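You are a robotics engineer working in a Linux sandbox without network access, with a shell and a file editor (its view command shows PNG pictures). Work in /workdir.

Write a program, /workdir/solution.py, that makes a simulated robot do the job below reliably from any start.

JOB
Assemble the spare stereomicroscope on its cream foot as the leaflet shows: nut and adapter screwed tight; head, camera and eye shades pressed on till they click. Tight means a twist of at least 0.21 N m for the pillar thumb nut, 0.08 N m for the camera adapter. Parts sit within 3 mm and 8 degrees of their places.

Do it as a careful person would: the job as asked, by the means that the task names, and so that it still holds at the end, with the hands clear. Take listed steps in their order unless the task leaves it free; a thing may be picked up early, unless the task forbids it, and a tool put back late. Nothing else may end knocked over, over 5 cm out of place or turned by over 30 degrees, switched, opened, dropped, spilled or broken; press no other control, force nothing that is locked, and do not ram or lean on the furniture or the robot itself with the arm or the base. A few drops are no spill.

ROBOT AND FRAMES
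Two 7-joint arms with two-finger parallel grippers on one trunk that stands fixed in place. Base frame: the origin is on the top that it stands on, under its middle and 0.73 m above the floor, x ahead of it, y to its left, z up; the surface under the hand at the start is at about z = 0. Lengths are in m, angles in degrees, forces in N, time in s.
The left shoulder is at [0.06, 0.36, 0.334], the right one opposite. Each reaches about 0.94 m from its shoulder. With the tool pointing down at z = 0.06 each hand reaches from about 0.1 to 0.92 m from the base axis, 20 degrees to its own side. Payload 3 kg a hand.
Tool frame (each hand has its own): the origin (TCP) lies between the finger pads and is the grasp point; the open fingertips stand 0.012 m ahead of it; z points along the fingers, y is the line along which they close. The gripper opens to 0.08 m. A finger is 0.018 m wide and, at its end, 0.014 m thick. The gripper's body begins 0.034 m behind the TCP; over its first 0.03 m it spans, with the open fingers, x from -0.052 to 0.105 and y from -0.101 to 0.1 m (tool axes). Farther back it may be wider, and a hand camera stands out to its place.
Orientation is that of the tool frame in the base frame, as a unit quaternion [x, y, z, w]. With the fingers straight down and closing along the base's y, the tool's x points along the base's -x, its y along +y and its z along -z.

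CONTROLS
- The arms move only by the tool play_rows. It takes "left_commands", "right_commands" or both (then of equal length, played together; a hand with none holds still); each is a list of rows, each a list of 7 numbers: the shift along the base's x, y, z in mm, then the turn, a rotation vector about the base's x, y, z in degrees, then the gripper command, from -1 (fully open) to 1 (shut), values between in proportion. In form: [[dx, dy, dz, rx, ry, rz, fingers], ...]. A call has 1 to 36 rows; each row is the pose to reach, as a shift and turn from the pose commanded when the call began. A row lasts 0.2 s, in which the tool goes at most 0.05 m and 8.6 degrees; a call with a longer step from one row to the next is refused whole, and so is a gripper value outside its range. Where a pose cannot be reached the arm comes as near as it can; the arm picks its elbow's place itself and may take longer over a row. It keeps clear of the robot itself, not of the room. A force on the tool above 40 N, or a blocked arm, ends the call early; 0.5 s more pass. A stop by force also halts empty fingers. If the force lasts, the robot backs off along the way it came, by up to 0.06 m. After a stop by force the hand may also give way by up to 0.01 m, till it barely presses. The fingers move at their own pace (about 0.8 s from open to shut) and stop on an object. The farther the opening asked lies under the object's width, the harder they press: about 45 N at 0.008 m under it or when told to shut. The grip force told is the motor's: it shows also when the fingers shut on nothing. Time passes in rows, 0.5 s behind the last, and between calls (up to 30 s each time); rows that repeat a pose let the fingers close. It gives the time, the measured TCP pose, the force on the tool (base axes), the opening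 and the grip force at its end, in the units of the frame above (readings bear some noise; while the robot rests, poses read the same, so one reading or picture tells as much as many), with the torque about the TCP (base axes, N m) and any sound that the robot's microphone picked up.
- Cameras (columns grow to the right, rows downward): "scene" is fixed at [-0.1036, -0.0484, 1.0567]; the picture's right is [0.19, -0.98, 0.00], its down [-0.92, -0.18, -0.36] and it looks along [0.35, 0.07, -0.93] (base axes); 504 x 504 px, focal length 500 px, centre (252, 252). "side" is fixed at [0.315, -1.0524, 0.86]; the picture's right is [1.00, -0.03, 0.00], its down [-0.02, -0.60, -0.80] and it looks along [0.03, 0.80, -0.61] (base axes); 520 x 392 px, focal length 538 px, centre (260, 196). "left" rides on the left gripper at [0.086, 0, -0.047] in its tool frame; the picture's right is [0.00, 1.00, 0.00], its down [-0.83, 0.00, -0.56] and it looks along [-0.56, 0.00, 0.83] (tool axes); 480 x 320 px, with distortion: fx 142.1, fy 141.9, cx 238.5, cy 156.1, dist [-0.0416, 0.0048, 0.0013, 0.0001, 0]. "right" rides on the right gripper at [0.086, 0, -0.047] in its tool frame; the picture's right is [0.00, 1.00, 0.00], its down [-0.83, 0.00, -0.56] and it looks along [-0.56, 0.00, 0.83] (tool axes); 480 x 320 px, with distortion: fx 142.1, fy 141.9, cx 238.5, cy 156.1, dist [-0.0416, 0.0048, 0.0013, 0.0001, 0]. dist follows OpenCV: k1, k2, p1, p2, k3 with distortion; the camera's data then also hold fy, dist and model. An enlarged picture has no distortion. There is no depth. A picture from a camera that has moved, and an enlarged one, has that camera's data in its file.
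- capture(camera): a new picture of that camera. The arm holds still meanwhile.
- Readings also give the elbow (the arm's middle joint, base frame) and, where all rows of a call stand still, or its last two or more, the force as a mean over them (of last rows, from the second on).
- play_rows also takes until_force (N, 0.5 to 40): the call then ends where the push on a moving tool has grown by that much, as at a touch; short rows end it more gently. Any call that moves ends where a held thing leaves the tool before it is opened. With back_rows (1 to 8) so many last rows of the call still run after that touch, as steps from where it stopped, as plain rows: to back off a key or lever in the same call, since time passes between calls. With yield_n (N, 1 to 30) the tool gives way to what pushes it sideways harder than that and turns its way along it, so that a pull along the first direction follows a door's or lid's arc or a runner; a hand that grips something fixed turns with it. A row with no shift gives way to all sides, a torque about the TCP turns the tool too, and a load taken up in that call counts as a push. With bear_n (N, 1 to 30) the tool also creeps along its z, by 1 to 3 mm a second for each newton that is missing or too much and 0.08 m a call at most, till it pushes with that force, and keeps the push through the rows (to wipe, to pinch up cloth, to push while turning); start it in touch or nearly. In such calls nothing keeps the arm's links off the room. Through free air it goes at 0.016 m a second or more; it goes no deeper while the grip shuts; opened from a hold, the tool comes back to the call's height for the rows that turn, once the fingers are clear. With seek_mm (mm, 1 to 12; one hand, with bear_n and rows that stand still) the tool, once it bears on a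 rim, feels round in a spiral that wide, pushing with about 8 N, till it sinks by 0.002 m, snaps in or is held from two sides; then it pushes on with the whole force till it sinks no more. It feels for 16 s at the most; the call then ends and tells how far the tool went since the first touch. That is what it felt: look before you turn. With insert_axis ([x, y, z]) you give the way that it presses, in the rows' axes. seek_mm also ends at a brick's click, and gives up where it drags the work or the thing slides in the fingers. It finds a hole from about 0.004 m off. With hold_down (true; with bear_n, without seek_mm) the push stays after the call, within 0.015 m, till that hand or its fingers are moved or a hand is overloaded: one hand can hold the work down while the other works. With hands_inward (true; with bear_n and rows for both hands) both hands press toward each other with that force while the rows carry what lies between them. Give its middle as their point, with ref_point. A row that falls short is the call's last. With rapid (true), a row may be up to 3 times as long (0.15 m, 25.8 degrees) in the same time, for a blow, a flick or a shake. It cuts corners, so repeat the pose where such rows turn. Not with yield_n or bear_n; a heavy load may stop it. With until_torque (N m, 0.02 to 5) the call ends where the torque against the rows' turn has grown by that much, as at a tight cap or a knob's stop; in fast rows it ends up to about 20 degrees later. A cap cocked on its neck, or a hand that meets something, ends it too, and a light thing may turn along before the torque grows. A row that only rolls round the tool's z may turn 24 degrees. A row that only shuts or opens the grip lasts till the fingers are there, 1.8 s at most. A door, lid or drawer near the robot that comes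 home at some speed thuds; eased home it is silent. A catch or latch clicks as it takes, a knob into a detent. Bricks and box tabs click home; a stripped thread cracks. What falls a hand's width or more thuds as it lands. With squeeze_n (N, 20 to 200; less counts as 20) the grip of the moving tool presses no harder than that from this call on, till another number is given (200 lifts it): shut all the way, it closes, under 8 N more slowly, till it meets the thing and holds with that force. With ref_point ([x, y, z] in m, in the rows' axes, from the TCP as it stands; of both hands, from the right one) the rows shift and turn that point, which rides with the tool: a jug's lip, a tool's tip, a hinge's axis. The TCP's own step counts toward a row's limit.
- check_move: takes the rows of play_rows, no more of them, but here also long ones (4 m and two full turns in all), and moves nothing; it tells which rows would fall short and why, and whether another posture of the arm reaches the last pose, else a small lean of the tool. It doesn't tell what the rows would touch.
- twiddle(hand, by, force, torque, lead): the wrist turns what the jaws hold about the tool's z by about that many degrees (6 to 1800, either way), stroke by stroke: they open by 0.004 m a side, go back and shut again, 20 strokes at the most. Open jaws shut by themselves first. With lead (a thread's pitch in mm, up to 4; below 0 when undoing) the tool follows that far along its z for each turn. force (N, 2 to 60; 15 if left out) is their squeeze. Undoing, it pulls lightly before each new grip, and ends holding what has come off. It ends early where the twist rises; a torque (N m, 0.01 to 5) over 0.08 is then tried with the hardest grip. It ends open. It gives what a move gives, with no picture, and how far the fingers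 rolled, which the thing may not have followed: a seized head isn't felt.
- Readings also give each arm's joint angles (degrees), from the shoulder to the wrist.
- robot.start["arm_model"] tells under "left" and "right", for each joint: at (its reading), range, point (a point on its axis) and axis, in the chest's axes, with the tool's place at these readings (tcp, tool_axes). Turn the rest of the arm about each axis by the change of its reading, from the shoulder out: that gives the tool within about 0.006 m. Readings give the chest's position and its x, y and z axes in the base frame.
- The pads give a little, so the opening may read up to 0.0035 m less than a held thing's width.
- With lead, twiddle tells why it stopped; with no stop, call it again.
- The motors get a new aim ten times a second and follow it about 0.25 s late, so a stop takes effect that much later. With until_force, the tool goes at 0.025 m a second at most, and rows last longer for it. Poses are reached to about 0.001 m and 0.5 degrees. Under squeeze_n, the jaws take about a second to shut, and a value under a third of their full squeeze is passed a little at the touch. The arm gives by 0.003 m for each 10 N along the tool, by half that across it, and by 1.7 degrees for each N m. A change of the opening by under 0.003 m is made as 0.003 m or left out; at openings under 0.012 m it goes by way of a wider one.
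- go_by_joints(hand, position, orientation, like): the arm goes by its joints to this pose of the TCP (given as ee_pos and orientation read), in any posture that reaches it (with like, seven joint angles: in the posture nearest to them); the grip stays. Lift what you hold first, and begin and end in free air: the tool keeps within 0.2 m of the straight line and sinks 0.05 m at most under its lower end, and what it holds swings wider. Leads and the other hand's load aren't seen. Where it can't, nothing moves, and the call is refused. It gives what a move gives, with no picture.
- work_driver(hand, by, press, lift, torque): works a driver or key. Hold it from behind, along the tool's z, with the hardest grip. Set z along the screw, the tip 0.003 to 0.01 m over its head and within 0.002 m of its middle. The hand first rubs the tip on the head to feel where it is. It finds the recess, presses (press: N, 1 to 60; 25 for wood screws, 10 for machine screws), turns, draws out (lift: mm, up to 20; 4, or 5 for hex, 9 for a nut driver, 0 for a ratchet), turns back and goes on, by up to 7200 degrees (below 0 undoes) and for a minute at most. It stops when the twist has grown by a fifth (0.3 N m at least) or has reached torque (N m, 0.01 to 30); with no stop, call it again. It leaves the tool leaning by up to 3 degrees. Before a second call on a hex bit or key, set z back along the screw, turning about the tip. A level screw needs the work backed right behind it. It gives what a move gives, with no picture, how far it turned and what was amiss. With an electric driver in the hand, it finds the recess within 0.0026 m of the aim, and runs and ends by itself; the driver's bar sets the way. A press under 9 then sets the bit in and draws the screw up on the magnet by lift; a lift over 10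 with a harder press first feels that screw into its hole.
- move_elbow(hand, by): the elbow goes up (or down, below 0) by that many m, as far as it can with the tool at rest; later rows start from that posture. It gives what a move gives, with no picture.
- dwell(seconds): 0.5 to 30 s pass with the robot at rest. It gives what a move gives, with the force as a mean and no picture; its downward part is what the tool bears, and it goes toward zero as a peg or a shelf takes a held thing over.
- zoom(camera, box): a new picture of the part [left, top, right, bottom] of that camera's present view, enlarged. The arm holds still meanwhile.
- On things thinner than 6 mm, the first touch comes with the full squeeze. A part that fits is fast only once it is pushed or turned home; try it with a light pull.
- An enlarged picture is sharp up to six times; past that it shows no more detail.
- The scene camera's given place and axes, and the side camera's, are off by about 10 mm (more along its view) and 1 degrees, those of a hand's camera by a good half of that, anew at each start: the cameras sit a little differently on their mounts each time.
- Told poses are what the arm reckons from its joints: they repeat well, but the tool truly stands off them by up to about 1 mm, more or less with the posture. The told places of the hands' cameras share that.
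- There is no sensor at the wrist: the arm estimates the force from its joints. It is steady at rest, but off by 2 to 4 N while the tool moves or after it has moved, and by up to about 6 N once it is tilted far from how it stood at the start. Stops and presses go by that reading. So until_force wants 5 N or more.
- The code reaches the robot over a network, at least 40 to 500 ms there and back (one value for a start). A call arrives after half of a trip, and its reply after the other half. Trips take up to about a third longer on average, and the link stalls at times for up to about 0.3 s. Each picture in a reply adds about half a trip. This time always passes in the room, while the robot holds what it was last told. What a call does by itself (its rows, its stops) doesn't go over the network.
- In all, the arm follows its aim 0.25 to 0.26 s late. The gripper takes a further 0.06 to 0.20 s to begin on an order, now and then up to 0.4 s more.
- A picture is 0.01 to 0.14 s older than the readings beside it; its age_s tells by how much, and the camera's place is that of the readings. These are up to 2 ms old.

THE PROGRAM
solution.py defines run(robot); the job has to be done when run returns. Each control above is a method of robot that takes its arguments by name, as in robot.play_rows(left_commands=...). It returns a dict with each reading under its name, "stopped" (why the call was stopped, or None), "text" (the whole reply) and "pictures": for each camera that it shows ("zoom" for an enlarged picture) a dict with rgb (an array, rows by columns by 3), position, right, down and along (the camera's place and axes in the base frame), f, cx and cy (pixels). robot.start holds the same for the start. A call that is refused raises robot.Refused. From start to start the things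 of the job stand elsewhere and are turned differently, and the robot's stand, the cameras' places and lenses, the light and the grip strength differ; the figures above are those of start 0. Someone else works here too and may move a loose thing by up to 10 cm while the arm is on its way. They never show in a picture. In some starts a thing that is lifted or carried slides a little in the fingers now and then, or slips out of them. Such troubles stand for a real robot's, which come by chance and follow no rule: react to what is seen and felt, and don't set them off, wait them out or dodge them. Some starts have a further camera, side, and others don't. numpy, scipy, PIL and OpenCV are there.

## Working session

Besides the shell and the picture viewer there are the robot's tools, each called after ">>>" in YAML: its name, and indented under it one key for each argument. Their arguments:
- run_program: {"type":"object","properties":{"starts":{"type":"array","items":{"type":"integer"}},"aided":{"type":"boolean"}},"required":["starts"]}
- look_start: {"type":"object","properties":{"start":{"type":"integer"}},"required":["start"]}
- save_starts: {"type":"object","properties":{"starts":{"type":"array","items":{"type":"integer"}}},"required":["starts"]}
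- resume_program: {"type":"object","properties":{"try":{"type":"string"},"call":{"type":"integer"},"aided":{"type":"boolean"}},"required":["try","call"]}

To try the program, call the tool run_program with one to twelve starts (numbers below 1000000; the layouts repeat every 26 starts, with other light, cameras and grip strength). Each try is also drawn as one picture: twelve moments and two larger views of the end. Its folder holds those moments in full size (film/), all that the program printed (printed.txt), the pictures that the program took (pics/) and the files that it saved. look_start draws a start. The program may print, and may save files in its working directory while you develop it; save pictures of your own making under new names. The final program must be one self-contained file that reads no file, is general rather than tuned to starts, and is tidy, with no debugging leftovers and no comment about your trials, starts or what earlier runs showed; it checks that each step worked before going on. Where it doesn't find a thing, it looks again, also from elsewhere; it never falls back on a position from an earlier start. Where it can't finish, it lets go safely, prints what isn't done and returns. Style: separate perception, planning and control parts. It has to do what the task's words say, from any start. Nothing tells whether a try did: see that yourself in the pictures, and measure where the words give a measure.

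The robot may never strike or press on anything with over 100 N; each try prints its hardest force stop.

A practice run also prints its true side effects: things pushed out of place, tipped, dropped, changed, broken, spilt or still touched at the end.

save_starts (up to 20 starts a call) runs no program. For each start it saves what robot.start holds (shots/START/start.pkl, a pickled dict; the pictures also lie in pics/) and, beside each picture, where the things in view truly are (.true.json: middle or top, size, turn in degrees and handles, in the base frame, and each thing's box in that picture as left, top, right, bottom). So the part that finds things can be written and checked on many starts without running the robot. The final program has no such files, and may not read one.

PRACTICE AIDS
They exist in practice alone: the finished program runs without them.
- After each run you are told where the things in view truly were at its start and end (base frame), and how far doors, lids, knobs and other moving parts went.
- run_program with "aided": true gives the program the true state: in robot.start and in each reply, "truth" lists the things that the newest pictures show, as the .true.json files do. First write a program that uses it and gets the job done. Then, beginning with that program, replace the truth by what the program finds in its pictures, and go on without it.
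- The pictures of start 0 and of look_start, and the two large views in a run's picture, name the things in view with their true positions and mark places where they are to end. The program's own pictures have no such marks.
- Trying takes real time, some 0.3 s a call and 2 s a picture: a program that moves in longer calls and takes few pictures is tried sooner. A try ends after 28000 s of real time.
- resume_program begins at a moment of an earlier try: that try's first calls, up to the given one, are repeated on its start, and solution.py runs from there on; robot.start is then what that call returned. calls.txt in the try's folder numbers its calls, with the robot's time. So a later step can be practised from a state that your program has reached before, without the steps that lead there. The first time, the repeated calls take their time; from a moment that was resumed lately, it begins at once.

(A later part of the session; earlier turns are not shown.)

```bash
cd /workdir && wc -l src/*.py && cat src/e_planning.py
```

```text
    97 src/a_geometry.py
   131 src/b_solids.py
   205 src/b_xkit.py
   304 src/c_vision.py
   155 src/c_wsurvey.py
    90 src/d_kinematics.py
   313 src/e_planning.py
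   133 src/f_control.py
   322 src/g_bench.py
   123 src/h_eyes.py
   104 src/i_mover.py
   296 src/j_observer.py
   187 src/k_handler.py
   266 src/l_job.py
  2726 total
# ======================================================================================
# Planning: clearances, postures and routes
# ======================================================================================

@dataclass
class Block:
    """An obstacle: a rectangle of half sides `core`, grown by `radius`, +-`half` high in its pose."""
    pose: np.ndarray
    core: tuple
    radius: float
    half: float


def post(x, y, radius, bottom, top):
    return Block(shift(x, y, (bottom + top) / 2), (0, 0), radius, (top - bottom) / 2)


def block_round(solid):
    return Block(solid.at @ shift(z=(solid.top + solid.bottom) / 2), solid.core, solid.radius, (solid.top - solid.bottom) / 2)


def box(low, high, frame=np.eye(4)):
    half = np.subtract(high, low) / 2
    return Block(frame @ shift(*np.add(low, half)), half[:2], 0.0, half[2])


class Obstacles:
    FAR = 0.06

    def __init__(self, blocks):
        self.inverses = np.array([inverse(b.pose) for b in blocks])
        self.centres = np.array([b.pose[:3, 3] for b in blocks])
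        self.sizes = np.array([[*b.core, b.radius, b.half] for b in blocks])
        self.bounds = np.hypot(np.hypot(*self.sizes.T[:2]) + self.sizes[:, 2], self.sizes[:, 3])

    def clearance(self, centres, radii):
        """The least gap, up to FAR, between the blocks and each set of balls (last axes: ball, xyz)."""
        points = centres.reshape(-1, 3)
        radii = np.broadcast_to(radii, centres.shape[:-1]).ravel()
        squares = (points ** 2).sum(1)[:, None] - 2 * points @ self.centres.T + (self.centres ** 2).sum(1)
        ball, block = np.nonzero(squares < (self.bounds + radii.max() + self.FAR) ** 2)
        local = np.abs(np.einsum("nij,nj->ni", self.inverses[block, :3, :3], points[ball])
                       + self.inverses[block, :3, 3])
        sizes = self.sizes[block]
        outside = local[:, :2] - sizes[:, :2]
        across = np.hypot(*np.maximum(outside, 0).T) + np.minimum(outside.max(1), 0) - sizes[:, 2]
        along = local[:, 2] - sizes[:, 3]
        gaps = (np.hypot(np.maximum(across, 0), np.maximum(along, 0))
                + np.minimum(np.maximum(across, along), 0) - radii[ball])
        least = np.full(len(points), self.FAR)
        np.minimum.at(least, ball, gaps)
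        return least.reshape(centres.shape[:-1]).min(axis=-1)


# The room round the arms' bases that the robot keeps its grippers' bodies out of, and the axes that its TCPs stay off.
BERTHS = Obstacles([replace(block_round(solid), radius=solid.radius + 0.024) for solid in ARM_BASES])
SHOULDERS = Obstacles([box((0.03, y, 0.11), (0.06, y, 0.33)) for y in (-0.36, 0.36)])
SHOULDER_BERTH = 0.02       # what it keeps besides between one arm and the other's shoulder

# Balls that cover the right arm's links (the left arm is its mirror image): link, centre in its frame, radius.
LINK_BALLS = np.array([
    (0, 0, 0, -0.14, 0.06), (0, 0, 0, -0.07, 0.065), (0, 0, 0.075, 0, 0.062), (0, 0, -0.075, 0, 0.062),
    (1, 0, -0.07, 0, 0.068), (1, 0, -0.13, 0, 0.06), (1, 0, -0.19, 0, 0.058),
    (2, 0, 0, -0.07, 0.06), (2, 0.04, 0, -0.03, 0.065), (3, 0, 0, 0.058, 0.062), (3, 0, 0, -0.058, 0.062),
    (3, -0.05, 0.035, 0, 0.064), (3, -0.0825, 0.08, 0, 0.06), (3, -0.0825, 0.14, 0, 0.06),
    (4, 0, 0.015, -0.19, 0.06), (4, 0, 0.06, -0.14, 0.045), (4, 0, 0.08, -0.08, 0.045), (4, 0, 0.075, 0, 0.06),
    (5, 0, 0, 0, 0.06), (5, 0.045, 0, 0, 0.058), (5, 0.088, 0.045, 0, 0.052), (5, 0.088, -0.02, 0, 0.052),
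    (6, 0, 0, 0.075, 0.055)])
LINK_OF_BALL, LINK_RADII = LINK_BALLS[:, 0].astype(int), LINK_BALLS[:, 4]

# Balls that cover the gripper's body and its camera: centre in the tool frame, radius.
HAND_BALLS = np.array(
    [(x, y, -0.052, 0.018) for x in (-0.008, 0.008) for y in np.linspace(-0.086, 0.086, 13)]
    + [(0, y, -0.09, 0.036) for y in np.linspace(-0.07, 0.07, 5)]
    + [(-0.038, y, z, 0.018) for y in (-0.015, 0.015) for z in (-0.055, -0.08)]
    + [(0.089, 0, -0.057, 0.023), (0.058, 0, -0.08, 0.016), (0, 0, -0.125, 0.046)])


@cache
def hand_balls(opening):
    """The balls of the gripper with its fingers at this opening."""
    finger = np.array([(x, y, z, 0.004) for x in (-0.0055, 0.0055) for y in (0.004, 0.0105) for z in (0.008, -0.003)]
                      + [(x, 0.001, 0.011, 0.001) for x in (-0.008, 0.008)]
                      + [(0, 0.016, -0.014, 0.009), (0, 0.023, -0.026, 0.01)])
    finger[:, 1] += opening / 2
    return np.vstack([HAND_BALLS, finger, finger * (1, -1, 1, 1)])


def link_centres(frames, side):
    local = LINK_BALLS[:, 1:4].copy()
    local[LINK_OF_BALL == 4, 1] *= side
    links = np.take(frames, LINK_OF_BALL, axis=-3)
    return np.einsum("...bij,bj->...bi", links[..., :3, :3], local) + links[..., :3, 3]


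def arm_solids(kinematics, posture):
    """Solids round an arm's links."""
    centres = link_centres(kinematics.frames(posture), kinematics.side)
    return [rod("robot", radius / MM, -radius / MM, radius / MM, at=shift(*centre))
            for centre, radius in zip(centres, LINK_RADII)]


def carried(tools, balls):
    """The centres of balls that ride with the tool, for any array of tool poses."""
    return balls[:, :3] @ np.swapaxes(tools[..., :3, :3], -1, -2) + tools[..., None, :3, 3]


def arm_balls(kinematics, posture, opening):
    """The balls of a whole arm with its gripper, in the base frame."""
    frames, gripper = kinematics.frames(posture), hand_balls(opening)
    centres = np.vstack([link_centres(frames, kinematics.side), carried(frames[-1], gripper)])
    return np.column_stack([centres, np.append(LINK_RADII, gripper[:, 3])])


def fine_path(poses, step=0.025, swing=10.0):
    path = [poses[0]]
    for start, end in zip(poses, poses[1:]):
        count = int(max(gap(start, end) / step, np.linalg.norm(rotation_between(start, end)) / swing)) + 1
        path += [blend(start, end, (index + 1) / count) for index in range(count)]
    return path


def thinned(poses, step=0.035, swing=7.0):
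    """Keeps of a dense path, without its first pose, as few poses as the length of a row allows."""
    kept = [poses[0]]
    for pose, following in zip(poses[1:], poses[2:]):
        if gap(kept[-1], following) > step or np.linalg.norm(rotation_between(kept[-1], following)) > swing:
            kept.append(pose)
    return kept[1:] + [poses[-1]]


def shortfall(value, comfortable):
    """0 where a margin is comfortable, rising to 1 where none is left."""
    return np.clip(1 - value / comfortable, 0, 1) ** 2


PARKED = np.array([0.0, -45.0, 0.0, 120.0, 0.0, 105.0, 0.0])
RAISED = np.array([0.0, -15.0, 0.0, 120.0, 0.0, 75.0, 0.0])


def raised(posture, share):
    """A posture that keeps the arm's and the hand's headings but is partly lifted into free air."""
    high = RAISED.copy()
    high[0], high[6] = posture[0] + posture[2], posture[6]
    return posture + share * (high - posture)


class Planner:
    """Plans for one arm among obstacles that stand still. It foresees the postures that rows lead to."""

    def __init__(self, kinematics, blocks):
        self.kinematics = kinematics
        self.obstacles = Obstacles(blocks)

    def arm_clearance(self, postures):
        """The least gap of the links to the room, and of the wrist and hand to the arm itself."""
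        frames = self.kinematics.frames(postures)
        centres = link_centres(frames, self.kinematics.side)
        moving, outer, inner = LINK_OF_BALL > 1, LINK_OF_BALL > 4, LINK_OF_BALL < 2
        room = self.obstacles.clearance(centres[:, moving], LINK_RADII[moving])
        table = (centres[:, moving, 2] - LINK_RADII[moving]).min(axis=1)
        far = np.concatenate([centres[:, outer], carried(frames[:, -1], HAND_BALLS)], axis=1)
        apart = np.linalg.norm(far[:, :, None] - centres[:, None, inner], axis=-1)
        itself = apart - np.append(LINK_RADII[outer], HAND_BALLS[:, 3])[:, None] - LINK_RADII[inner]
        return np.minimum(np.minimum(room, table), itself.min(axis=(1, 2)) - 0.015)

    def hand_clearance(self, tools, balls):
        """The least gap of the gripper to the obstacles; below 0 too where it would meet the table."""
        tools = np.asarray(tools)
        centres = carried(tools, balls)
        table = (centres[..., 2] - balls[:, 3]).min(axis=-1) - MM
        room, bulky = self.obstacles.clearance(centres, balls[:, 3]), balls[:, 3] > 0.015
        if bulky.any():
            radii = balls[bulky, 3] + 7 * MM * (balls[bulky, 0] < 0.05)
            room = np.min([room, BERTHS.clearance(centres[..., bulky, :], radii),
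                           SHOULDERS.clearance(tools[..., None, :3, 3], 0.135)], axis=0)
        return np.where(table < 0, table, room)

    def foresee(self, postures, path):
        """The run of postures along a path of tool poses from each posture, and how far the joints can follow it."""
        runs, counts = np.repeat(postures[:, None], len(path), axis=1), np.zeros(len(postures), int)
        for index, pose in enumerate(path):
            moved, reached = self.kinematics.track(postures, pose)
            counts += ((counts == index) & reached & (np.abs(moved - postures).max(axis=1) < 25)
                       & (self.kinematics.slack(moved) > 1))
            if counts.max() <= index:
                break
            postures = runs[:, index] = np.where(counts[:, None] > index, moved, postures)
        return runs, counts

    def strain(self, runs):
        """How awkward each run of postures is: near a joint's end, an obstacle or full stretch. Infinite if unsafe."""
        slack = self.kinematics.slack(runs).min(axis=1)
        room = self.arm_clearance(runs.reshape(-1, 7)).reshape(len(runs), -1).min(axis=1)
        strain = 4 * shortfall(slack, 16) + 5 * shortfall(room, 0.05) + 3 * shortfall(runs[..., 3].min(axis=1) - 25, 40)
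        return np.where((slack > 2.5) & (room > 0.005), strain, np.inf)

    def best_run(self, path):
        """The cost of the least awkward run of postures along a path of tool poses, and that run."""
        postures = self.kinematics.postures(path[0], 2.0)
        postures = postures[self.kinematics.slack(postures) > 2.5]
        if not len(postures):
            return np.inf, None
        elbows = self.kinematics.frames(postures)[:, 3, 2, 3]
        oddness = 20 * (elbows.max() - elbows) + ((postures[:, 2::2] / (70, 130, 200)) ** 2).sum(axis=1)
        chosen = []
        for index in np.argsort(oddness)[:np.count_nonzero(oddness < 8)]:
            if len(chosen) < 10 and (np.abs(postures[chosen] - postures[index]).max(axis=1) > 15).all():
                chosen.append(index)
        if not chosen:
            return np.inf, None
        runs, counts = self.foresee(postures[chosen], path)
        costs = np.where(counts == len(path), self.strain(runs) + oddness[chosen], np.inf)
        return float(costs.min()), runs[costs.argmin()]


def leg(start, end):
    """The postures on the straight way from one posture to another, without the first."""
    return np.linspace(start, end, int(np.abs(end - start).max() / 2.5) + 2)[1:]


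class Router:
    """Finds a way through free air from one posture to the pose of another. Gaps may be small only near its ends."""
    MARGIN, DRIFT = 0.025, 20.0
    random = np.random.default_rng(0)

    def __init__(self, planner, start, goal, balls):
        self.planner, self.kinematics, self.balls = planner, planner.kinematics, balls
        self.ends = np.array([start, goal])
        tools = self.kinematics.tool(self.ends)
        self.marks = carried(tools, balls[::8])
        self.hand_gaps, self.arm_gaps = self.hand_gap(tools) - 0.002, planner.arm_clearance(self.ends) - 0.01

    def hand_gap(self, tools):
        table = (carried(tools, self.balls)[..., 2] - self.balls[:, 3]).min(axis=-1)
        return np.minimum(self.planner.hand_clearance(tools, self.balls), table)

    def free(self, postures, leeway=0.0):
        tools = self.kinematics.tool(postures)
        away = np.abs(carried(tools, self.balls[::8])[:, None] - self.marks).max(axis=(2, 3))
        hand, arm = (np.minimum((gaps + 0.1 * away).min(axis=1), self.MARGIN) for gaps in (self.hand_gaps, self.arm_gaps))
        return (self.hand_gap(tools) > hand - leeway / 4) & (self.planner.arm_clearance(postures) > arm - leeway * (arm > 0.02))

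    def sample(self):
        posture = raised(self.ends[0] + self.random.random() * (self.ends[1] - self.ends[0]), self.random.random())
        posture += self.random.normal(0, 1, 7) * (20, 18, 3, 18, 15, 22, 40)
        return np.clip(posture, self.kinematics.low + 8, self.kinematics.high - 8)

    def grow(self, tree, target):
        """Lengthens the nearest branch of a tree toward a posture. Tells whether it got there."""
        branch = min(tree, key=lambda branch: (np.abs(branch[-1] - target) * (3, 3, 3, 3, 1, 2, 1)).sum())
        postures = leg(branch[-1], target)
        count = np.append(self.free(postures), False).argmin()
        tree += [branch + [postures[index]] for index in range((count - 1) % 8, count, 8)]
        return count == len(postures)

    def seedling(self, posture):
        """A tree whose branches lead straight away from a posture: up, ahead, and back along the fingers."""
        tool, tree = self.kinematics.tool(posture), [[posture]]
        for way in (UP, unit(UP + (1, 0, 0)), np.array([1, 0, 0]), -tool[:3, 2]):
            path = [along(tool, way, length) for length in np.arange(0.02, 0.25, 0.02)]
            (run,), (count,) = self.planner.foresee(posture[None], path)
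            count = min(count, np.append(self.free(run), False).argmin())
            tree += [[posture, *run[:end]] for end in range(count, 0, -4)]
        return tree

    def explore(self):
        """Corner postures of a free way, found by growing a tree from each end; None if the trees do not meet."""
        trees = [self.seedling(posture) for posture in self.ends]
        for attempt in range(250):
            one, other = trees[attempt % 2], trees[1 - attempt % 2]
            self.grow(one, self.sample())
            if self.grow(other, one[-1][-1]):
                return trees[0][-1] + trees[1][-1][::-1]
        return None

    def shortened(self, corners):
        kept = [0]
        while kept[-1] < len(corners) - 1:
            kept.append(next((index for index in range(len(corners) - 1, kept[-1] + 1, -1)
                              if self.free(leg(corners[kept[-1]], corners[index])).all()), kept[-1] + 1))
        return [corners[index] for index in kept]

    def candidates(self):
        start, goal = self.ends
        for first, last in ((0, 0), (0.3, 0.3), (0, 0.5), (0.5, 0), (0.6, 0.6), (1, 1)):
            yield [start, raised(start, first), raised(goal, last), goal]
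        for corners in filter(None, (self.explore() for _ in range(5))):
            yield self.shortened(corners)

    def stages(self, postures):
        """Cuts a way where rows would let the elbow drift off it. Each stage is its tool poses and its last posture."""
        stages = []
        while len(postures) > 1 and len(stages) < 12:
            tools = self.kinematics.tool(postures)
            (foreseen,), (count,) = self.planner.foresee(postures[:1], tools[1:])
            if not count:
                return None
            foreseen = foreseen[:count]
            close = np.abs(foreseen - postures[1:count + 1]).max(axis=1) < self.DRIFT
            count = max(np.append(close & self.free(foreseen, 0.008), False).argmin(), 1)
            stages.append((thinned(tools[:count + 1]), postures[count]))
            postures = postures[count:]
        return stages if len(postures) == 1 else None

    def way(self):
        """The stages of a free way, or None."""
        for corners in self.candidates():
            postures = np.vstack([corners[0], *map(leg, corners, corners[1:])])
            stages = self.free(postures).all() and self.stages(postures)
            if stages:
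                return stages
        return None
```

```bash
cd /workdir && cat src/l_job.py
```

```text
# ======================================================================================
# The job
# ======================================================================================

class Job:
    ATTEMPTS = 12
    AWKWARD = 11        # the cost of a transfer from which it is worth making way for a better one

    def __init__(self, robot):
        self.bench = Bench()
        self.mover = Mover(Link(robot), self.bench)
        self.observer = Observer(self.mover)
        self.surveyor = Surveyor(self.mover, self.observer)
        self.handler = Handler(self.mover, self.observer)
        self.troubles, self.attempted, self.relayed = [], None, []

    def penalty(self, hand, grip):
        return sum(3 * (hand is other) + 2 * (grip is used) for other, used in self.troubles)

    def holder(self):
        return next((hand for hand, load in self.mover.loads.items() if load), None)

    def plan_fetch(self, part, step, *without):
        """The best transfer of a part to its seat, or None. A part to be pressed has to be held near its axis."""
        perched, choices = part is self.bench.perched, part.kind.grips
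        source = replace(seat_dock(step, part.pose), depth=0.0) if perched else table_dock(part)
        if part.toppled and not perched:
            choices = choices + [grip for grip in spare_grips(part.kind)
                                 if step.action != "press" or np.hypot(*grip.tool[:2, 3]) < 0.016]
        return best_transfer(self.mover.planners(part, *without), choices, source,
                             [seat_dock(step, self.bench.seat(step))], self.penalty)

    def plan_relay(self, part, *without):
        """The best transfer of a part to a roomy spot, the right way up or else as near to that as can be; or None."""
        kind, source, planners = part.kind, table_dock(part), self.mover.planners(part, *without)
        spots, spare = free_spots(self.bench), [grip for grip in spare_grips(kind) if source.over_table(grip).any()]
        for rest in [kind.usual_rest] + [rest for rest in kind.rests[1:] if rest[2, 2] > part.pose[2, 2] - 0.1]:
            best = None
            for targets in spot_docks(spots, kind, rest):
                transfer = best_transfer(planners, kind.grips + spare, source, targets, self.penalty)
                if transfer and (not best or transfer.cost < best.cost - 2):
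                    best = transfer
                if best and best.cost < self.AWKWARD:
                    break
            if best:
                return best
        return None

    def redirect(self, hand, docks):
        """Plans anew where a hand takes its load, as it holds it now. Tells whether one of the docks will do."""
        load, planner = self.mover.loads[hand], self.mover.planner(hand)
        grip = Grip(inverse(load.in_tool), load.grip.width, 0.0)
        place = next(filter(None, (best_approach(planner, grip, dock) for dock in docks)), None)
        load.place = place or load.place
        return bool(place)

    def put_down(self, hand):
        kind, spots = self.mover.loads[hand].part.kind, free_spots(self.bench)
        if not self.redirect(hand, (dock for rest in kind.rests for docks in spot_docks(spots, kind, rest) for dock in docks)):
            raise Trouble(f"there is no place to put the {kind.name} down")
        self.handler.set_down(hand)

    def next_move(self, part, step, *without):
        """The transfer that best takes a part toward its seat, straight or by way of the table, and the whole cost."""
        straight = self.plan_fetch(part, step, *without)
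        options = [(straight.cost if straight else np.inf, straight)]
        relay = options[0][0] > self.AWKWARD and self.plan_relay(part, *without)
        if relay:
            after = self.plan_fetch(Part(part.kind, relay.place.landing), step, part, *without)
            if after or part.toppled:
                options.append((relay.cost + (after.cost if after else 25) + 15 * self.relayed.count(part), relay))
        return min(options, key=lambda option: option[0])

    def in_the_way(self, part, step, limit):
        """The loose parts without which a part would get toward its seat for less than `limit`, the worst first."""
        others = [other for other in self.bench.loose if other is not part]
        cost, transfer = self.next_move(part, step, *others)
        if cost >= limit:
            return []
        hindrances = {}
        for other in others:
            planner = self.mover.planner(transfer.hand, part, *(rest for rest in others if rest is not other))
            hindered = best_transfer({transfer.hand: planner}, [transfer.grip], transfer.pick.dock, [transfer.place.dock],
                                     self.penalty)
            hindrances[other] = hindered.cost - transfer.cost if hindered else np.inf
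        return sorted((other for other in others if hindrances[other] > 2), key=hindrances.get, reverse=True)

    def choose(self, step):
        """The part to move next for this step, and its transfer if it has one."""
        self.bench.reseat()
        parts = [self.bench.perched] if self.bench.perched else [p for p in self.bench.loose if p.kind is step.kind]
        cost, transfer, part = min(((*self.next_move(part, step), part) for part in sorted(parts, key=lambda p: p.toppled)),
                                   key=lambda option: option[0])
        for hindered in parts if cost > self.AWKWARD + 4 else ():
            for other in self.in_the_way(hindered, step, cost - 8):
                relay = self.relayed.count(other) < 2 and self.plan_relay(other)
                if relay and relay.cost < cost - 4:
                    return other, relay
        return part, transfer

    def push_clear(self, part):
        shove = part in self.bench.loose and best_shove(self.mover.planners(), self.mover.planners(part), self.bench, part)
        if not shove:
            raise Trouble(f"no hand can bring the {part.kind.name} to its seat")
        self.handler.shove(shove, part)

    def fetch(self, step):
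        """Takes a part for this step with a hand that can bring it to its seat, after any moves that this needs."""
        if step.kind in self.surveyor.missing() and not any(part.kind is step.kind for part in self.bench.loose):
            self.surveyor.review(step.kind)
        for _ in range(8):
            part, transfer = self.choose(step)
            if not transfer:
                self.push_clear(part)
                continue
            self.attempted = transfer.hand, transfer.grip
            self.handler.pick(transfer, part, step)
            if transfer.place.dock.fall is None:
                return
            self.relayed.append(part)
            self.handler.set_down(transfer.hand)
        raise Trouble(f"the {step.kind.name} gets no nearer to its seat")

    def steady_head(self, offset, step=None):
        """Takes the head from its side and sets it right, so that the other hand has room for a step's screwing."""
        options = steadying_options(self.mover.planners(), self.bench.find(HEAD))
        for _, hand, grip, approach in sorted(options, key=lambda option: option[0] + self.penalty(*option[1:3])):
            planner = self.mover.planner(other_hand(hand), self.bench.perched, other_posture=approach.inner)
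            if step is None or best_turning(planner, step, self.bench.perched):
                self.attempted = hand, grip
                return self.handler.steady_head(hand, grip, approach, offset)
        raise Trouble("no hand can steady the head")

    def tighten(self, step):
        """Screws the perched part down. Returns the hand that did it."""
        if step.parent is HEAD:
            self.steady_head(turn(z=self.bench.head_turn), step)
        part, grip = self.bench.perched, SCREWING_GRIPS[step.kind]
        options = [(approach.cost + self.penalty(hand, grip), hand, approach)
                   for hand, planner in self.mover.planners(part).items()
                   for approach in [best_turning(planner, step, part)] if approach]
        if not options:
            raise Trouble(f"no hand can turn the {step.kind.name}")
        _, hand, approach = min(options, key=lambda option: option[0])
        if not self.handler.screw(hand, approach, step):
            self.handler.inspect(hand, step)
            raise Trouble(f"the {step.kind.name} turns without getting tight")
        return hand

    def place(self, step):
        """Puts this step's part on its parent. Returns the hand that did it."""
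        if not self.holder():
            self.fetch(step)
        hand = self.holder()
        self.handler.mount(hand, step)
        return hand

    def attempt(self, step):
        if step.action == "press":
            self.place(step)
            return
        if step.action != "screw":
            hand = self.place(step)
        else:
            if not self.bench.perched:
                self.handler.inspect(self.place(step), step)
            hand = self.tighten(step)
        offset = self.handler.inspect(hand, step)
        askew = abs(wrap(heading(offset), step.kind.period)) if step.kind.period else 0
        if offset[2, 3] > 2.8 * MM or max(angle_between(offset[:3, 2], UP), askew) > 6:
            raise Trouble(f"the {step.kind.name} sits {offset[2, 3] / MM:.0f} mm high and {askew:.0f} degrees off")

    def free_hands(self):
        """Gets the hands out of their docks. Returns the hand, if any, that left its load in its dock."""
        emptied = None
        for hand, arm in self.mover.arms.items():
            load, docked = self.mover.loads[hand], self.mover.exits[hand] is not None
            if hand != self.mover.steadying:
                self.mover.withdraw(hand)
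            if load and not arm.grasps(load.grip.width):
                self.mover.loads[hand], emptied = None, hand if docked else None
        self.handler.free_head()
        return emptied

    def recover(self, step, trouble):
        """Finds out how things stand after a trouble. A part that would not go in twice is put down for a new grip."""
        emptied = self.free_hands()
        if emptied and gap(self.mover.arms[emptied].pose, self.bench.seat(step)) < 0.2:
            with suppress(Surprise):
                self.handler.inspect(emptied, step)
        if isinstance(trouble, Surprise):
            self.surveyor.review(step.kind)
        hand = self.holder()
        if hand:
            load = self.mover.loads[hand]
            load.failures += 1
            if load.failures > 1 or load.part.kind is not step.kind or not self.redirect(
                    hand, [seat_dock(step, self.bench.seat(step))]):
                self.put_down(hand)

    def prepare(self):
        self.mover.lift_hands()
        for _ in range(3):
            try:
                return self.surveyor.explore()
            except Trouble as trouble:
                print(f"Looking over the bench: {trouble}")
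        raise Trouble("the bench could not be surveyed")

    def do(self, step):
        self.troubles, self.attempted, self.relayed, last = [], None, [], None
        for _ in range(self.ATTEMPTS):
            try:
                if last:
                    self.recover(step, last)
                self.attempt(step)
            except Trouble as trouble:
                print(f"{step.kind.name}: {trouble}")
                self.troubles += [self.attempted] if self.attempted else []
                self.attempted, last = None, trouble
            else:
                self.bench.fitted.append(Part(step.kind, self.bench.seat(step)))
                self.bench.perched = None
                return
        raise Trouble(f"the {step.kind.name} could not be fitted")

    def centre_head(self):
        """Looks whether the pressing has pushed or turned the head aside in its loose fit, and sets it right."""
        for attempt in range(4):
            offset, head = self.observer.head_offset(), self.bench.find(HEAD)
            centres = transform(inverse(head.pose), [part.centre for part in self.bench.fitted[self.bench.fitted.index(head):]])
            miss = np.linalg.norm(transform(offset, centres) - centres, axis=1).max() / MM
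            if miss < (2, 2, 2.5, 3)[attempt]:
                return
            if attempt < 3:
                with suppress(Trouble):
                    self.steady_head(offset)
                self.free_hands()
        raise Trouble(f"the head stays {miss:.0f} mm beside its place")

    def let_go(self):
        """Puts down what is still held and takes both arms away, as far as that can be done safely."""
        with suppress(Trouble):
            self.free_hands()
            if self.holder():
                self.put_down(self.holder())
        for hand in HANDS:
            with suppress(Trouble):
                self.mover.park(hand)

    def run(self):
        try:
            self.prepare()
            for step in LEAFLET:
                self.do(step)
            self.centre_head()
            print("The microscope is assembled.")
        except Trouble as trouble:
            left = [step.kind.name for step in LEAFLET[max(len(self.bench.fitted) - 1, 0):]]
            print(f"Stopped: {trouble}. Not fitted: {', '.join(left) or 'nothing'}.")
        self.let_go()


def run(robot):
    Job(robot).run()
```

```bash
cd /workdir && cat src/g_bench.py
```

```text
# ======================================================================================
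# Planning: what is on the bench, and how a part gets from one place to another
# ======================================================================================

@dataclass(eq=False)
class Part:
    kind: Kind
    pose: np.ndarray

    @property
    def centre(self):
        return transform(self.pose, self.kind.centre)

    @property
    def solids(self):
        return placed(self.kind.solids, self.pose)

    @property
    def toppled(self):
        return abs(self.pose[2, 2] - self.kind.usual_rest[2, 2]) > 0.05

    def overlaps(self, other):
        """Whether the two parts' ground plans cut each other by more than a little."""
        plans = [cv2.convexHull(np.float32(transform(p.pose, p.kind.hull)[:, :2] / MM)) for p in (self, other)]
        return cv2.intersectConvexConvex(*plans)[0] > 0.15 * min(map(cv2.contourArea, plans))

    @property
    def blocks(self):
        return [block_round(solid) for solid in self.solids if solid.top - solid.bottom > 0.5 * MM]


def joined(parts, frame=np.eye(4)):
    """Several parts taken as one."""
    solids = placed([solid for part in parts for solid in part.solids], inverse(frame))
    return Part(Kind("assembly", solids, period=360), frame)


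@dataclass
class Bench:
    room: list = field(default_factory=list)        # walls, and what has not been looked at
    fixtures: list = field(default_factory=lambda: [Part(STAND, np.eye(4))])
    fitted: list = field(default_factory=list)      # the foot, and the parts on it in the leaflet's order
    loose: list = field(default_factory=list)
    perched: Part = None                            # a part that sits on its parent but is not home yet
    head_turn: float = 0.0                          # how far the head is turned from its place

    @property
    def foot(self):
        return self.fitted[0]

    def parts(self, *without):
        return [part for part in self.fixtures + self.fitted + self.loose + [self.perched] if part not in (*without, None)]

    def blocks(self, *without):
        return self.room + [block for part in self.parts(*without) for block in part.blocks]

    def find(self, kind, which=0):
        return [part for part in self.fitted if part.kind is kind][which]

    def parent(self, step):
        return self.find(step.parent, step.which)

    def seat(self, step):
        return self.parent(step).pose @ step.seat

    def level(self, kind):
        """How many loose fits lie between the foot and a part on it."""
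        return 0 if kind is FOOT else 1 + self.level(next(step.parent for step in LEAFLET if step.kind is kind))

    def forget(self, part):
        self.loose = [other for other in self.loose if other is not part]
        self.perched = None if part is self.perched else self.perched

    def move_from(self, part, change):
        """Moves a fitted part, and all that were put on after it."""
        for later in filter(None, self.fitted[self.fitted.index(part):] + [self.perched]):
            later.pose = change @ later.pose

    def reseat(self):
        """Puts the fitted parts where they belong on the foot."""
        for part, step in zip(self.fitted[1:], LEAFLET):
            part.pose = self.seat(step) @ turn(z=self.head_turn if step.kind is HEAD else 0)


@dataclass
class Dock:
    """A place where a part is taken or left: its pose, the turns that make no difference, and the straight way out."""
    pose: np.ndarray
    turns: list
    way: np.ndarray
    length: float
    gape: float             # how much wider than the part the fingers are there
    depth: float = 0.0      # how near to the pose the hand goes
    hull: np.ndarray = None     # points on a part that may as well be drawn out along the fingers
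    fall: np.ndarray = None     # how a part that is left on the table settles, in its own frame

    @cached_property
    def poses(self):
        return self.pose @ np.array(self.turns)

    def opening(self, grip):
        return min(grip.width + self.gape, FULLY_OPEN)

    def over_table(self, grip):
        """For each of the turns, whether a hand with this grip comes from above and stays off the table."""
        tools, balls = along(self.poses @ grip.tool, self.way, self.depth), hand_balls(self.opening(grip))
        return (tools[:, 2, 2] < 0.3) & ((tools[:, 2, :3] @ balls[:, :3].T + tools[:, 2, 3:] - balls[:, 3]).min(axis=1) > MM)

    def ways(self, tool, obstacles):
        """The ways out for a tool pose, each with its cost."""
        if abs(tool[:3, 1] @ self.way) < 0.3:
            yield 0.0, self.way
        if self.hull is not None and -0.98 < tool[2, 2] < -0.4:
            swept = self.hull - np.linspace(0.01, self.length, 8)[:, None, None] * tool[:3, 2]
            if obstacles.clearance(swept, 0.0).min() > 4 * MM:
                yield 1.0, -tool[:3, 2]


def table_dock(part):
    kind, turns = part.kind, part.kind.turns()
    if kind.reversible and part.toppled:
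        turns += [choice @ shift(z=2 * kind.centre[2]) @ turn(y=180) for choice in turns]
    return Dock(part.pose, turns, UP, 0.1, 14 * MM, hull=transform(part.pose, kind.outline))


def seat_dock(step, seat):
    return Dock(seat, step.kind.turns(), seat[:3, 2], step.entry * MM + 0.06, 10 * MM,
                step.stop * MM if step.action == "slide" else 0.0)


@dataclass
class Approach:
    """How one arm comes to a dock with a certain grip."""
    cost: float
    dock: Dock
    turn: np.ndarray        # the one chosen of the dock's turns
    way: np.ndarray
    posture: np.ndarray     # at the far end of the way
    inner: np.ndarray       # and at the dock

    @property
    def landing(self):
        """Where a part that is left on the table comes to rest."""
        return self.dock.pose @ self.turn @ self.dock.fall


@dataclass
class Transfer:
    cost: float
    hand: str
    grip: Grip
    pick: Approach
    place: Approach


def best_approach(planner, grip, dock):
    """The least awkward way to bring a grip to a dock, or None."""
    balls = hand_balls(dock.opening(grip))
    body, fingers = balls[:len(HAND_BALLS)], balls[len(HAND_BALLS):]
    tools, possible = dock.poses @ grip.tool, dock.over_table(grip)
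    if possible.any():
        possible[possible] = planner.hand_clearance(along(tools[possible], dock.way, dock.depth), balls) > 0.2 * MM
    options = []
    for choice, tool in itertools.compress(zip(dock.turns, tools), possible):
        for cost, way in dock.ways(tool, planner.obstacles):
            path = [along(tool, way, length) for length in np.linspace(dock.length, dock.depth, 7)]
            body_room = planner.hand_clearance(path, body).min()
            finger_room = planner.hand_clearance(path[:-1] + [along(path[-1], way, 5 * MM)], fingers).min()
            if body_room > 3 * MM and finger_room > 1.5 * MM:
                cost += 4 * shortfall(body_room, 0.025) + 3 * shortfall(finger_room, 0.008)
                options.append((cost, choice, way, path))
    best = None
    for crowding, choice, way, path in sorted(options, key=lambda option: option[0]):
        if best and crowding > best.cost - 0.5:
            break
        strain, postures = planner.best_run(path)
        if crowding + strain < (best.cost if best else np.inf) and (
                strain < 3 or max(map(len, Router(planner, PARKED, postures[0], balls).seedling(postures[0]))) > 5):
            best = Approach(crowding + strain, dock, choice, way, postures[0], postures[-1])
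    return best


def best_turning(planner, step, part):
    """The best approach to screw a part down, if the hand has room to turn all round; else None."""
    grip, dock = SCREWING_GRIPS[step.kind], seat_dock(step, part.pose)
    sweep = [part.pose @ choice @ mm(z=-step.stop) @ grip.tool for choice in dock.turns]
    return best_approach(planner, grip, dock) if planner.hand_clearance(sweep, HAND_BALLS).min() > 3 * MM else None


def steadying_options(planners, head):
    """The ways to take the head from its side: cost, hand, grip and approach."""
    for (hand, planner), grip in itertools.product(planners.items(), STEADYING_GRIPS):
        approach = best_approach(planner, grip, Dock(head.pose, [np.eye(4)], -(head.pose @ grip.tool)[:3, 2], 0.05, 0.02))
        if approach:
            yield approach.cost + grip.cost, hand, grip, approach


def best_transfer(planners, choices, source, targets, penalty):
    """The hand and the grip that best suit the source and one of the targets; or None. The targets differ only in
    place and are listed by preference. `penalty` rates a hand and a grip by past trouble."""
    found = []
    choices = [grip for grip in choices if all(dock.over_table(grip).any() for dock in (source, *targets[:1]))]
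    for cost, hand, grip in sorted(((grip.cost + penalty(hand, grip), hand, grip) for grip in choices for hand in planners),
                                   key=lambda option: option[0]):
        if len(found) > 20 or any(cost > transfer.cost - 1 for transfer in found):
            break
        pick = best_approach(planners[hand], grip, source)
        place = pick and next(filter(None, (best_approach(planners[hand], grip, target) for target in targets)), None)
        if place:
            found.append(Transfer(cost + pick.cost + place.cost, hand, grip, pick, place))
    return min(found, key=lambda transfer: transfer.cost, default=None)


def pinch(points, tool):
    """What the pads meet of a part's points: the middle, the width, and how many mm the contacts are from the
    pads' edges. None if the contacts do not face each other."""
    x, y, z = transform(inverse(tool), points).T
    inset = np.minimum(9 * MM - np.abs(x), 11 * MM - np.abs(z - MM))
    if not (inset > 2 * MM).any():
        return None
    low, high = y[inset > -3 * MM].min(), y[inset > -3 * MM].max()
    contacts = [(inset > 2 * MM) & (np.abs(y - side) < 1.2 * MM) for side in (low, high)]
    if not all(contact.any() for contact in contacts) or np.hypot(*(
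            along[contacts[0]].mean() - along[contacts[1]].mean() for along in (x, z))) > 4 * MM:
        return None
    return (low + high) / 2, high - low, min(inset[contact].max() for contact in contacts) / MM


def grip_bodies(kind):
    """What a part can be held by: a frame whose y is a way to close the fingers on it, and its points."""
    if not kind.period:
        return [(shift(*kind.centre) @ face, np.vstack([kind.skin[0], kind.hull])) for face in (np.eye(4), turn(x=90))]
    faces = [turn(z=angle) for angle in range(0, int(kind.period), 90)] + [turn(x=90), turn(x=-90)]
    return [(block_round(solid).pose @ face, np.vstack([solid.skin(2 * MM), solid.corners()]))
            for solid in kind.solids if solid.top - solid.bottom > 0.014 for face in faces]


@cache
def spare_grips(kind):
    """Grips from all round a part, some of them with the fingertips only, for one that does not stand as it should."""
    itself, found = Obstacles(Part(kind, np.eye(4)).blocks), []
    for (frame, points), pitch in itertools.product(grip_bodies(kind), range(-180, 180, 10)):
        for back, aside in itertools.product(range(0, 36, 5), (0, -6, 6, -12, 12, -24, 24, -34, 34)):
            tool = frame @ turn(y=pitch) @ mm(aside, 0, back) @ FINGERS_DOWN
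            middle, width, inset = pinch(points, tool) or (0, 0, 0)
            tool, width = tool @ shift(y=middle), round(width, 4)
            if 0.012 < width < 0.064 and all(itself.clearance(carried(tool, balls), balls[:, 3]) > room for balls, room in (
                    (hand_balls(width + 14 * MM), 2.5 * MM), (hand_balls(width + 4 * MM), MM))):
                found.append(Grip(tool, width, 11 - min(inset, 7) + np.linalg.norm(tool[:3, 3] - kind.mass_centre) / 0.012))
    return found


def free_spots(bench):
    """Places on the table that both hands reach, the roomiest first and well apart."""
    spots = np.array([(x, y, 0.04) for x in np.arange(0.2, 0.56, 0.02) for y in np.arange(-0.4, 0.41, 0.02)])
    room = Obstacles(bench.blocks()).clearance(spots[:, None], 0.06) - 0.1 * np.abs(spots[:, 1]) ** 2
    chosen = []
    for spot in spots[np.argsort(-room)][:np.count_nonzero(room > 0)]:
        if all(np.linalg.norm(spot[:2] - other) > 0.12 for other in chosen):
            chosen.append(spot[:2])
    return chosen[:6]


def spot_docks(spots, kind, rest):
    """For each way to leave a part so that it settles in a rest, the docks at these spots."""
    for twin in kind.turns(180) if rest[2, 2] < 0.9 else [np.eye(4)]:
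        for pose in kind.leanings(rest @ twin):
            turns = [inverse(pose) @ turn(z=angle) @ pose for angle in range(0, 360, 15)]
            yield [Dock(shift(*spot) @ pose, turns, UP, 0.1, 14 * MM, fall=inverse(pose) @ rest @ twin) for spot in spots]


@dataclass
class Shove:
    """How shut fingers push a part over the table."""
    hand: str
    approach: Approach      # down behind the part
    path: np.ndarray        # the tool's poses from there on
    landing: np.ndarray     # where the part should be then


SHOVE_LENGTH = 0.07
SHOVING_GRIPS = [Grip(mm(z=4 + abs(pitch) / 6) @ turn(y=pitch) @ mm(z=12) @ FINGERS_DOWN, 0.0, 0.0) for pitch in (0, 20, -20, 40)]


def shoving_ways(bench, part):
    """The free directions in which a shove takes a part toward more room, the best first."""
    others, spots = Obstacles(bench.blocks(part)), np.array(free_spots(bench) or [(0.3, 0)])
    hull = transform(part.pose, part.kind.outline)

    def promise(move):
        place = part.centre + move
        return others.clearance((place + 0.05 * UP)[None], 0.1) - np.linalg.norm(spots - place[:2], axis=1).min() / 2

    ways = [way for way in (turn(z=angle)[:3, 0] for angle in range(0, 360, 20))
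            if promise(SHOVE_LENGTH * way) > promise(0) + 0.005
            and others.clearance(hull + np.linspace(0.01, SHOVE_LENGTH + 0.01, 8)[:, None, None] * way, 0.0).min() > MM]
    return sorted(ways, key=lambda way: -promise(SHOVE_LENGTH * way))


def best_shove(planners, planners_without, bench, part):
    """A shove for a part that lies where no hand can take it, or None."""
    middle, hull = transform(part.pose, part.kind.mass_centre) * (1, 1, 0), transform(part.pose, part.kind.hull)
    headings = [turn(z=angle) for angle in range(0, 360, 30)]
    for way in shoving_ways(bench, part):
        found = []
        for room, grip, hand in itertools.product((0.015, 0.024), SHOVING_GRIPS, planners):
            start, planner = shift(*middle + (((hull - middle) @ way).min() - room) * way), planners_without[hand]
            paths = [np.array([along(start @ choice @ grip.tool, way, length)
                               for length in np.linspace(0, SHOVE_LENGTH + room - 0.01, 7)]) for choice in headings]
            free = planner.hand_clearance(paths, hand_balls(0.0)).min(axis=1) > 2 * MM
            dock = Dock(start, list(itertools.compress(headings, free)), UP, 0.1, 0.0, hull=start[None, :3, 3] + 0.01 * UP)
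            approach = free.any() and best_approach(planners[hand], grip, dock)
            if approach:
                path = next(path for path, choice in zip(paths, headings) if choice is approach.turn)
                runs, (count,) = planner.foresee(approach.inner[None], path)
                cost = approach.cost + planner.strain(runs)[0]
                if count == len(path) and cost < np.inf:
                    found.append((cost, Shove(hand, approach, path, shift(*SHOVE_LENGTH * way) @ part.pose)))
        if found:
            return min(found, key=lambda option: option[0])[1]
    return None
```

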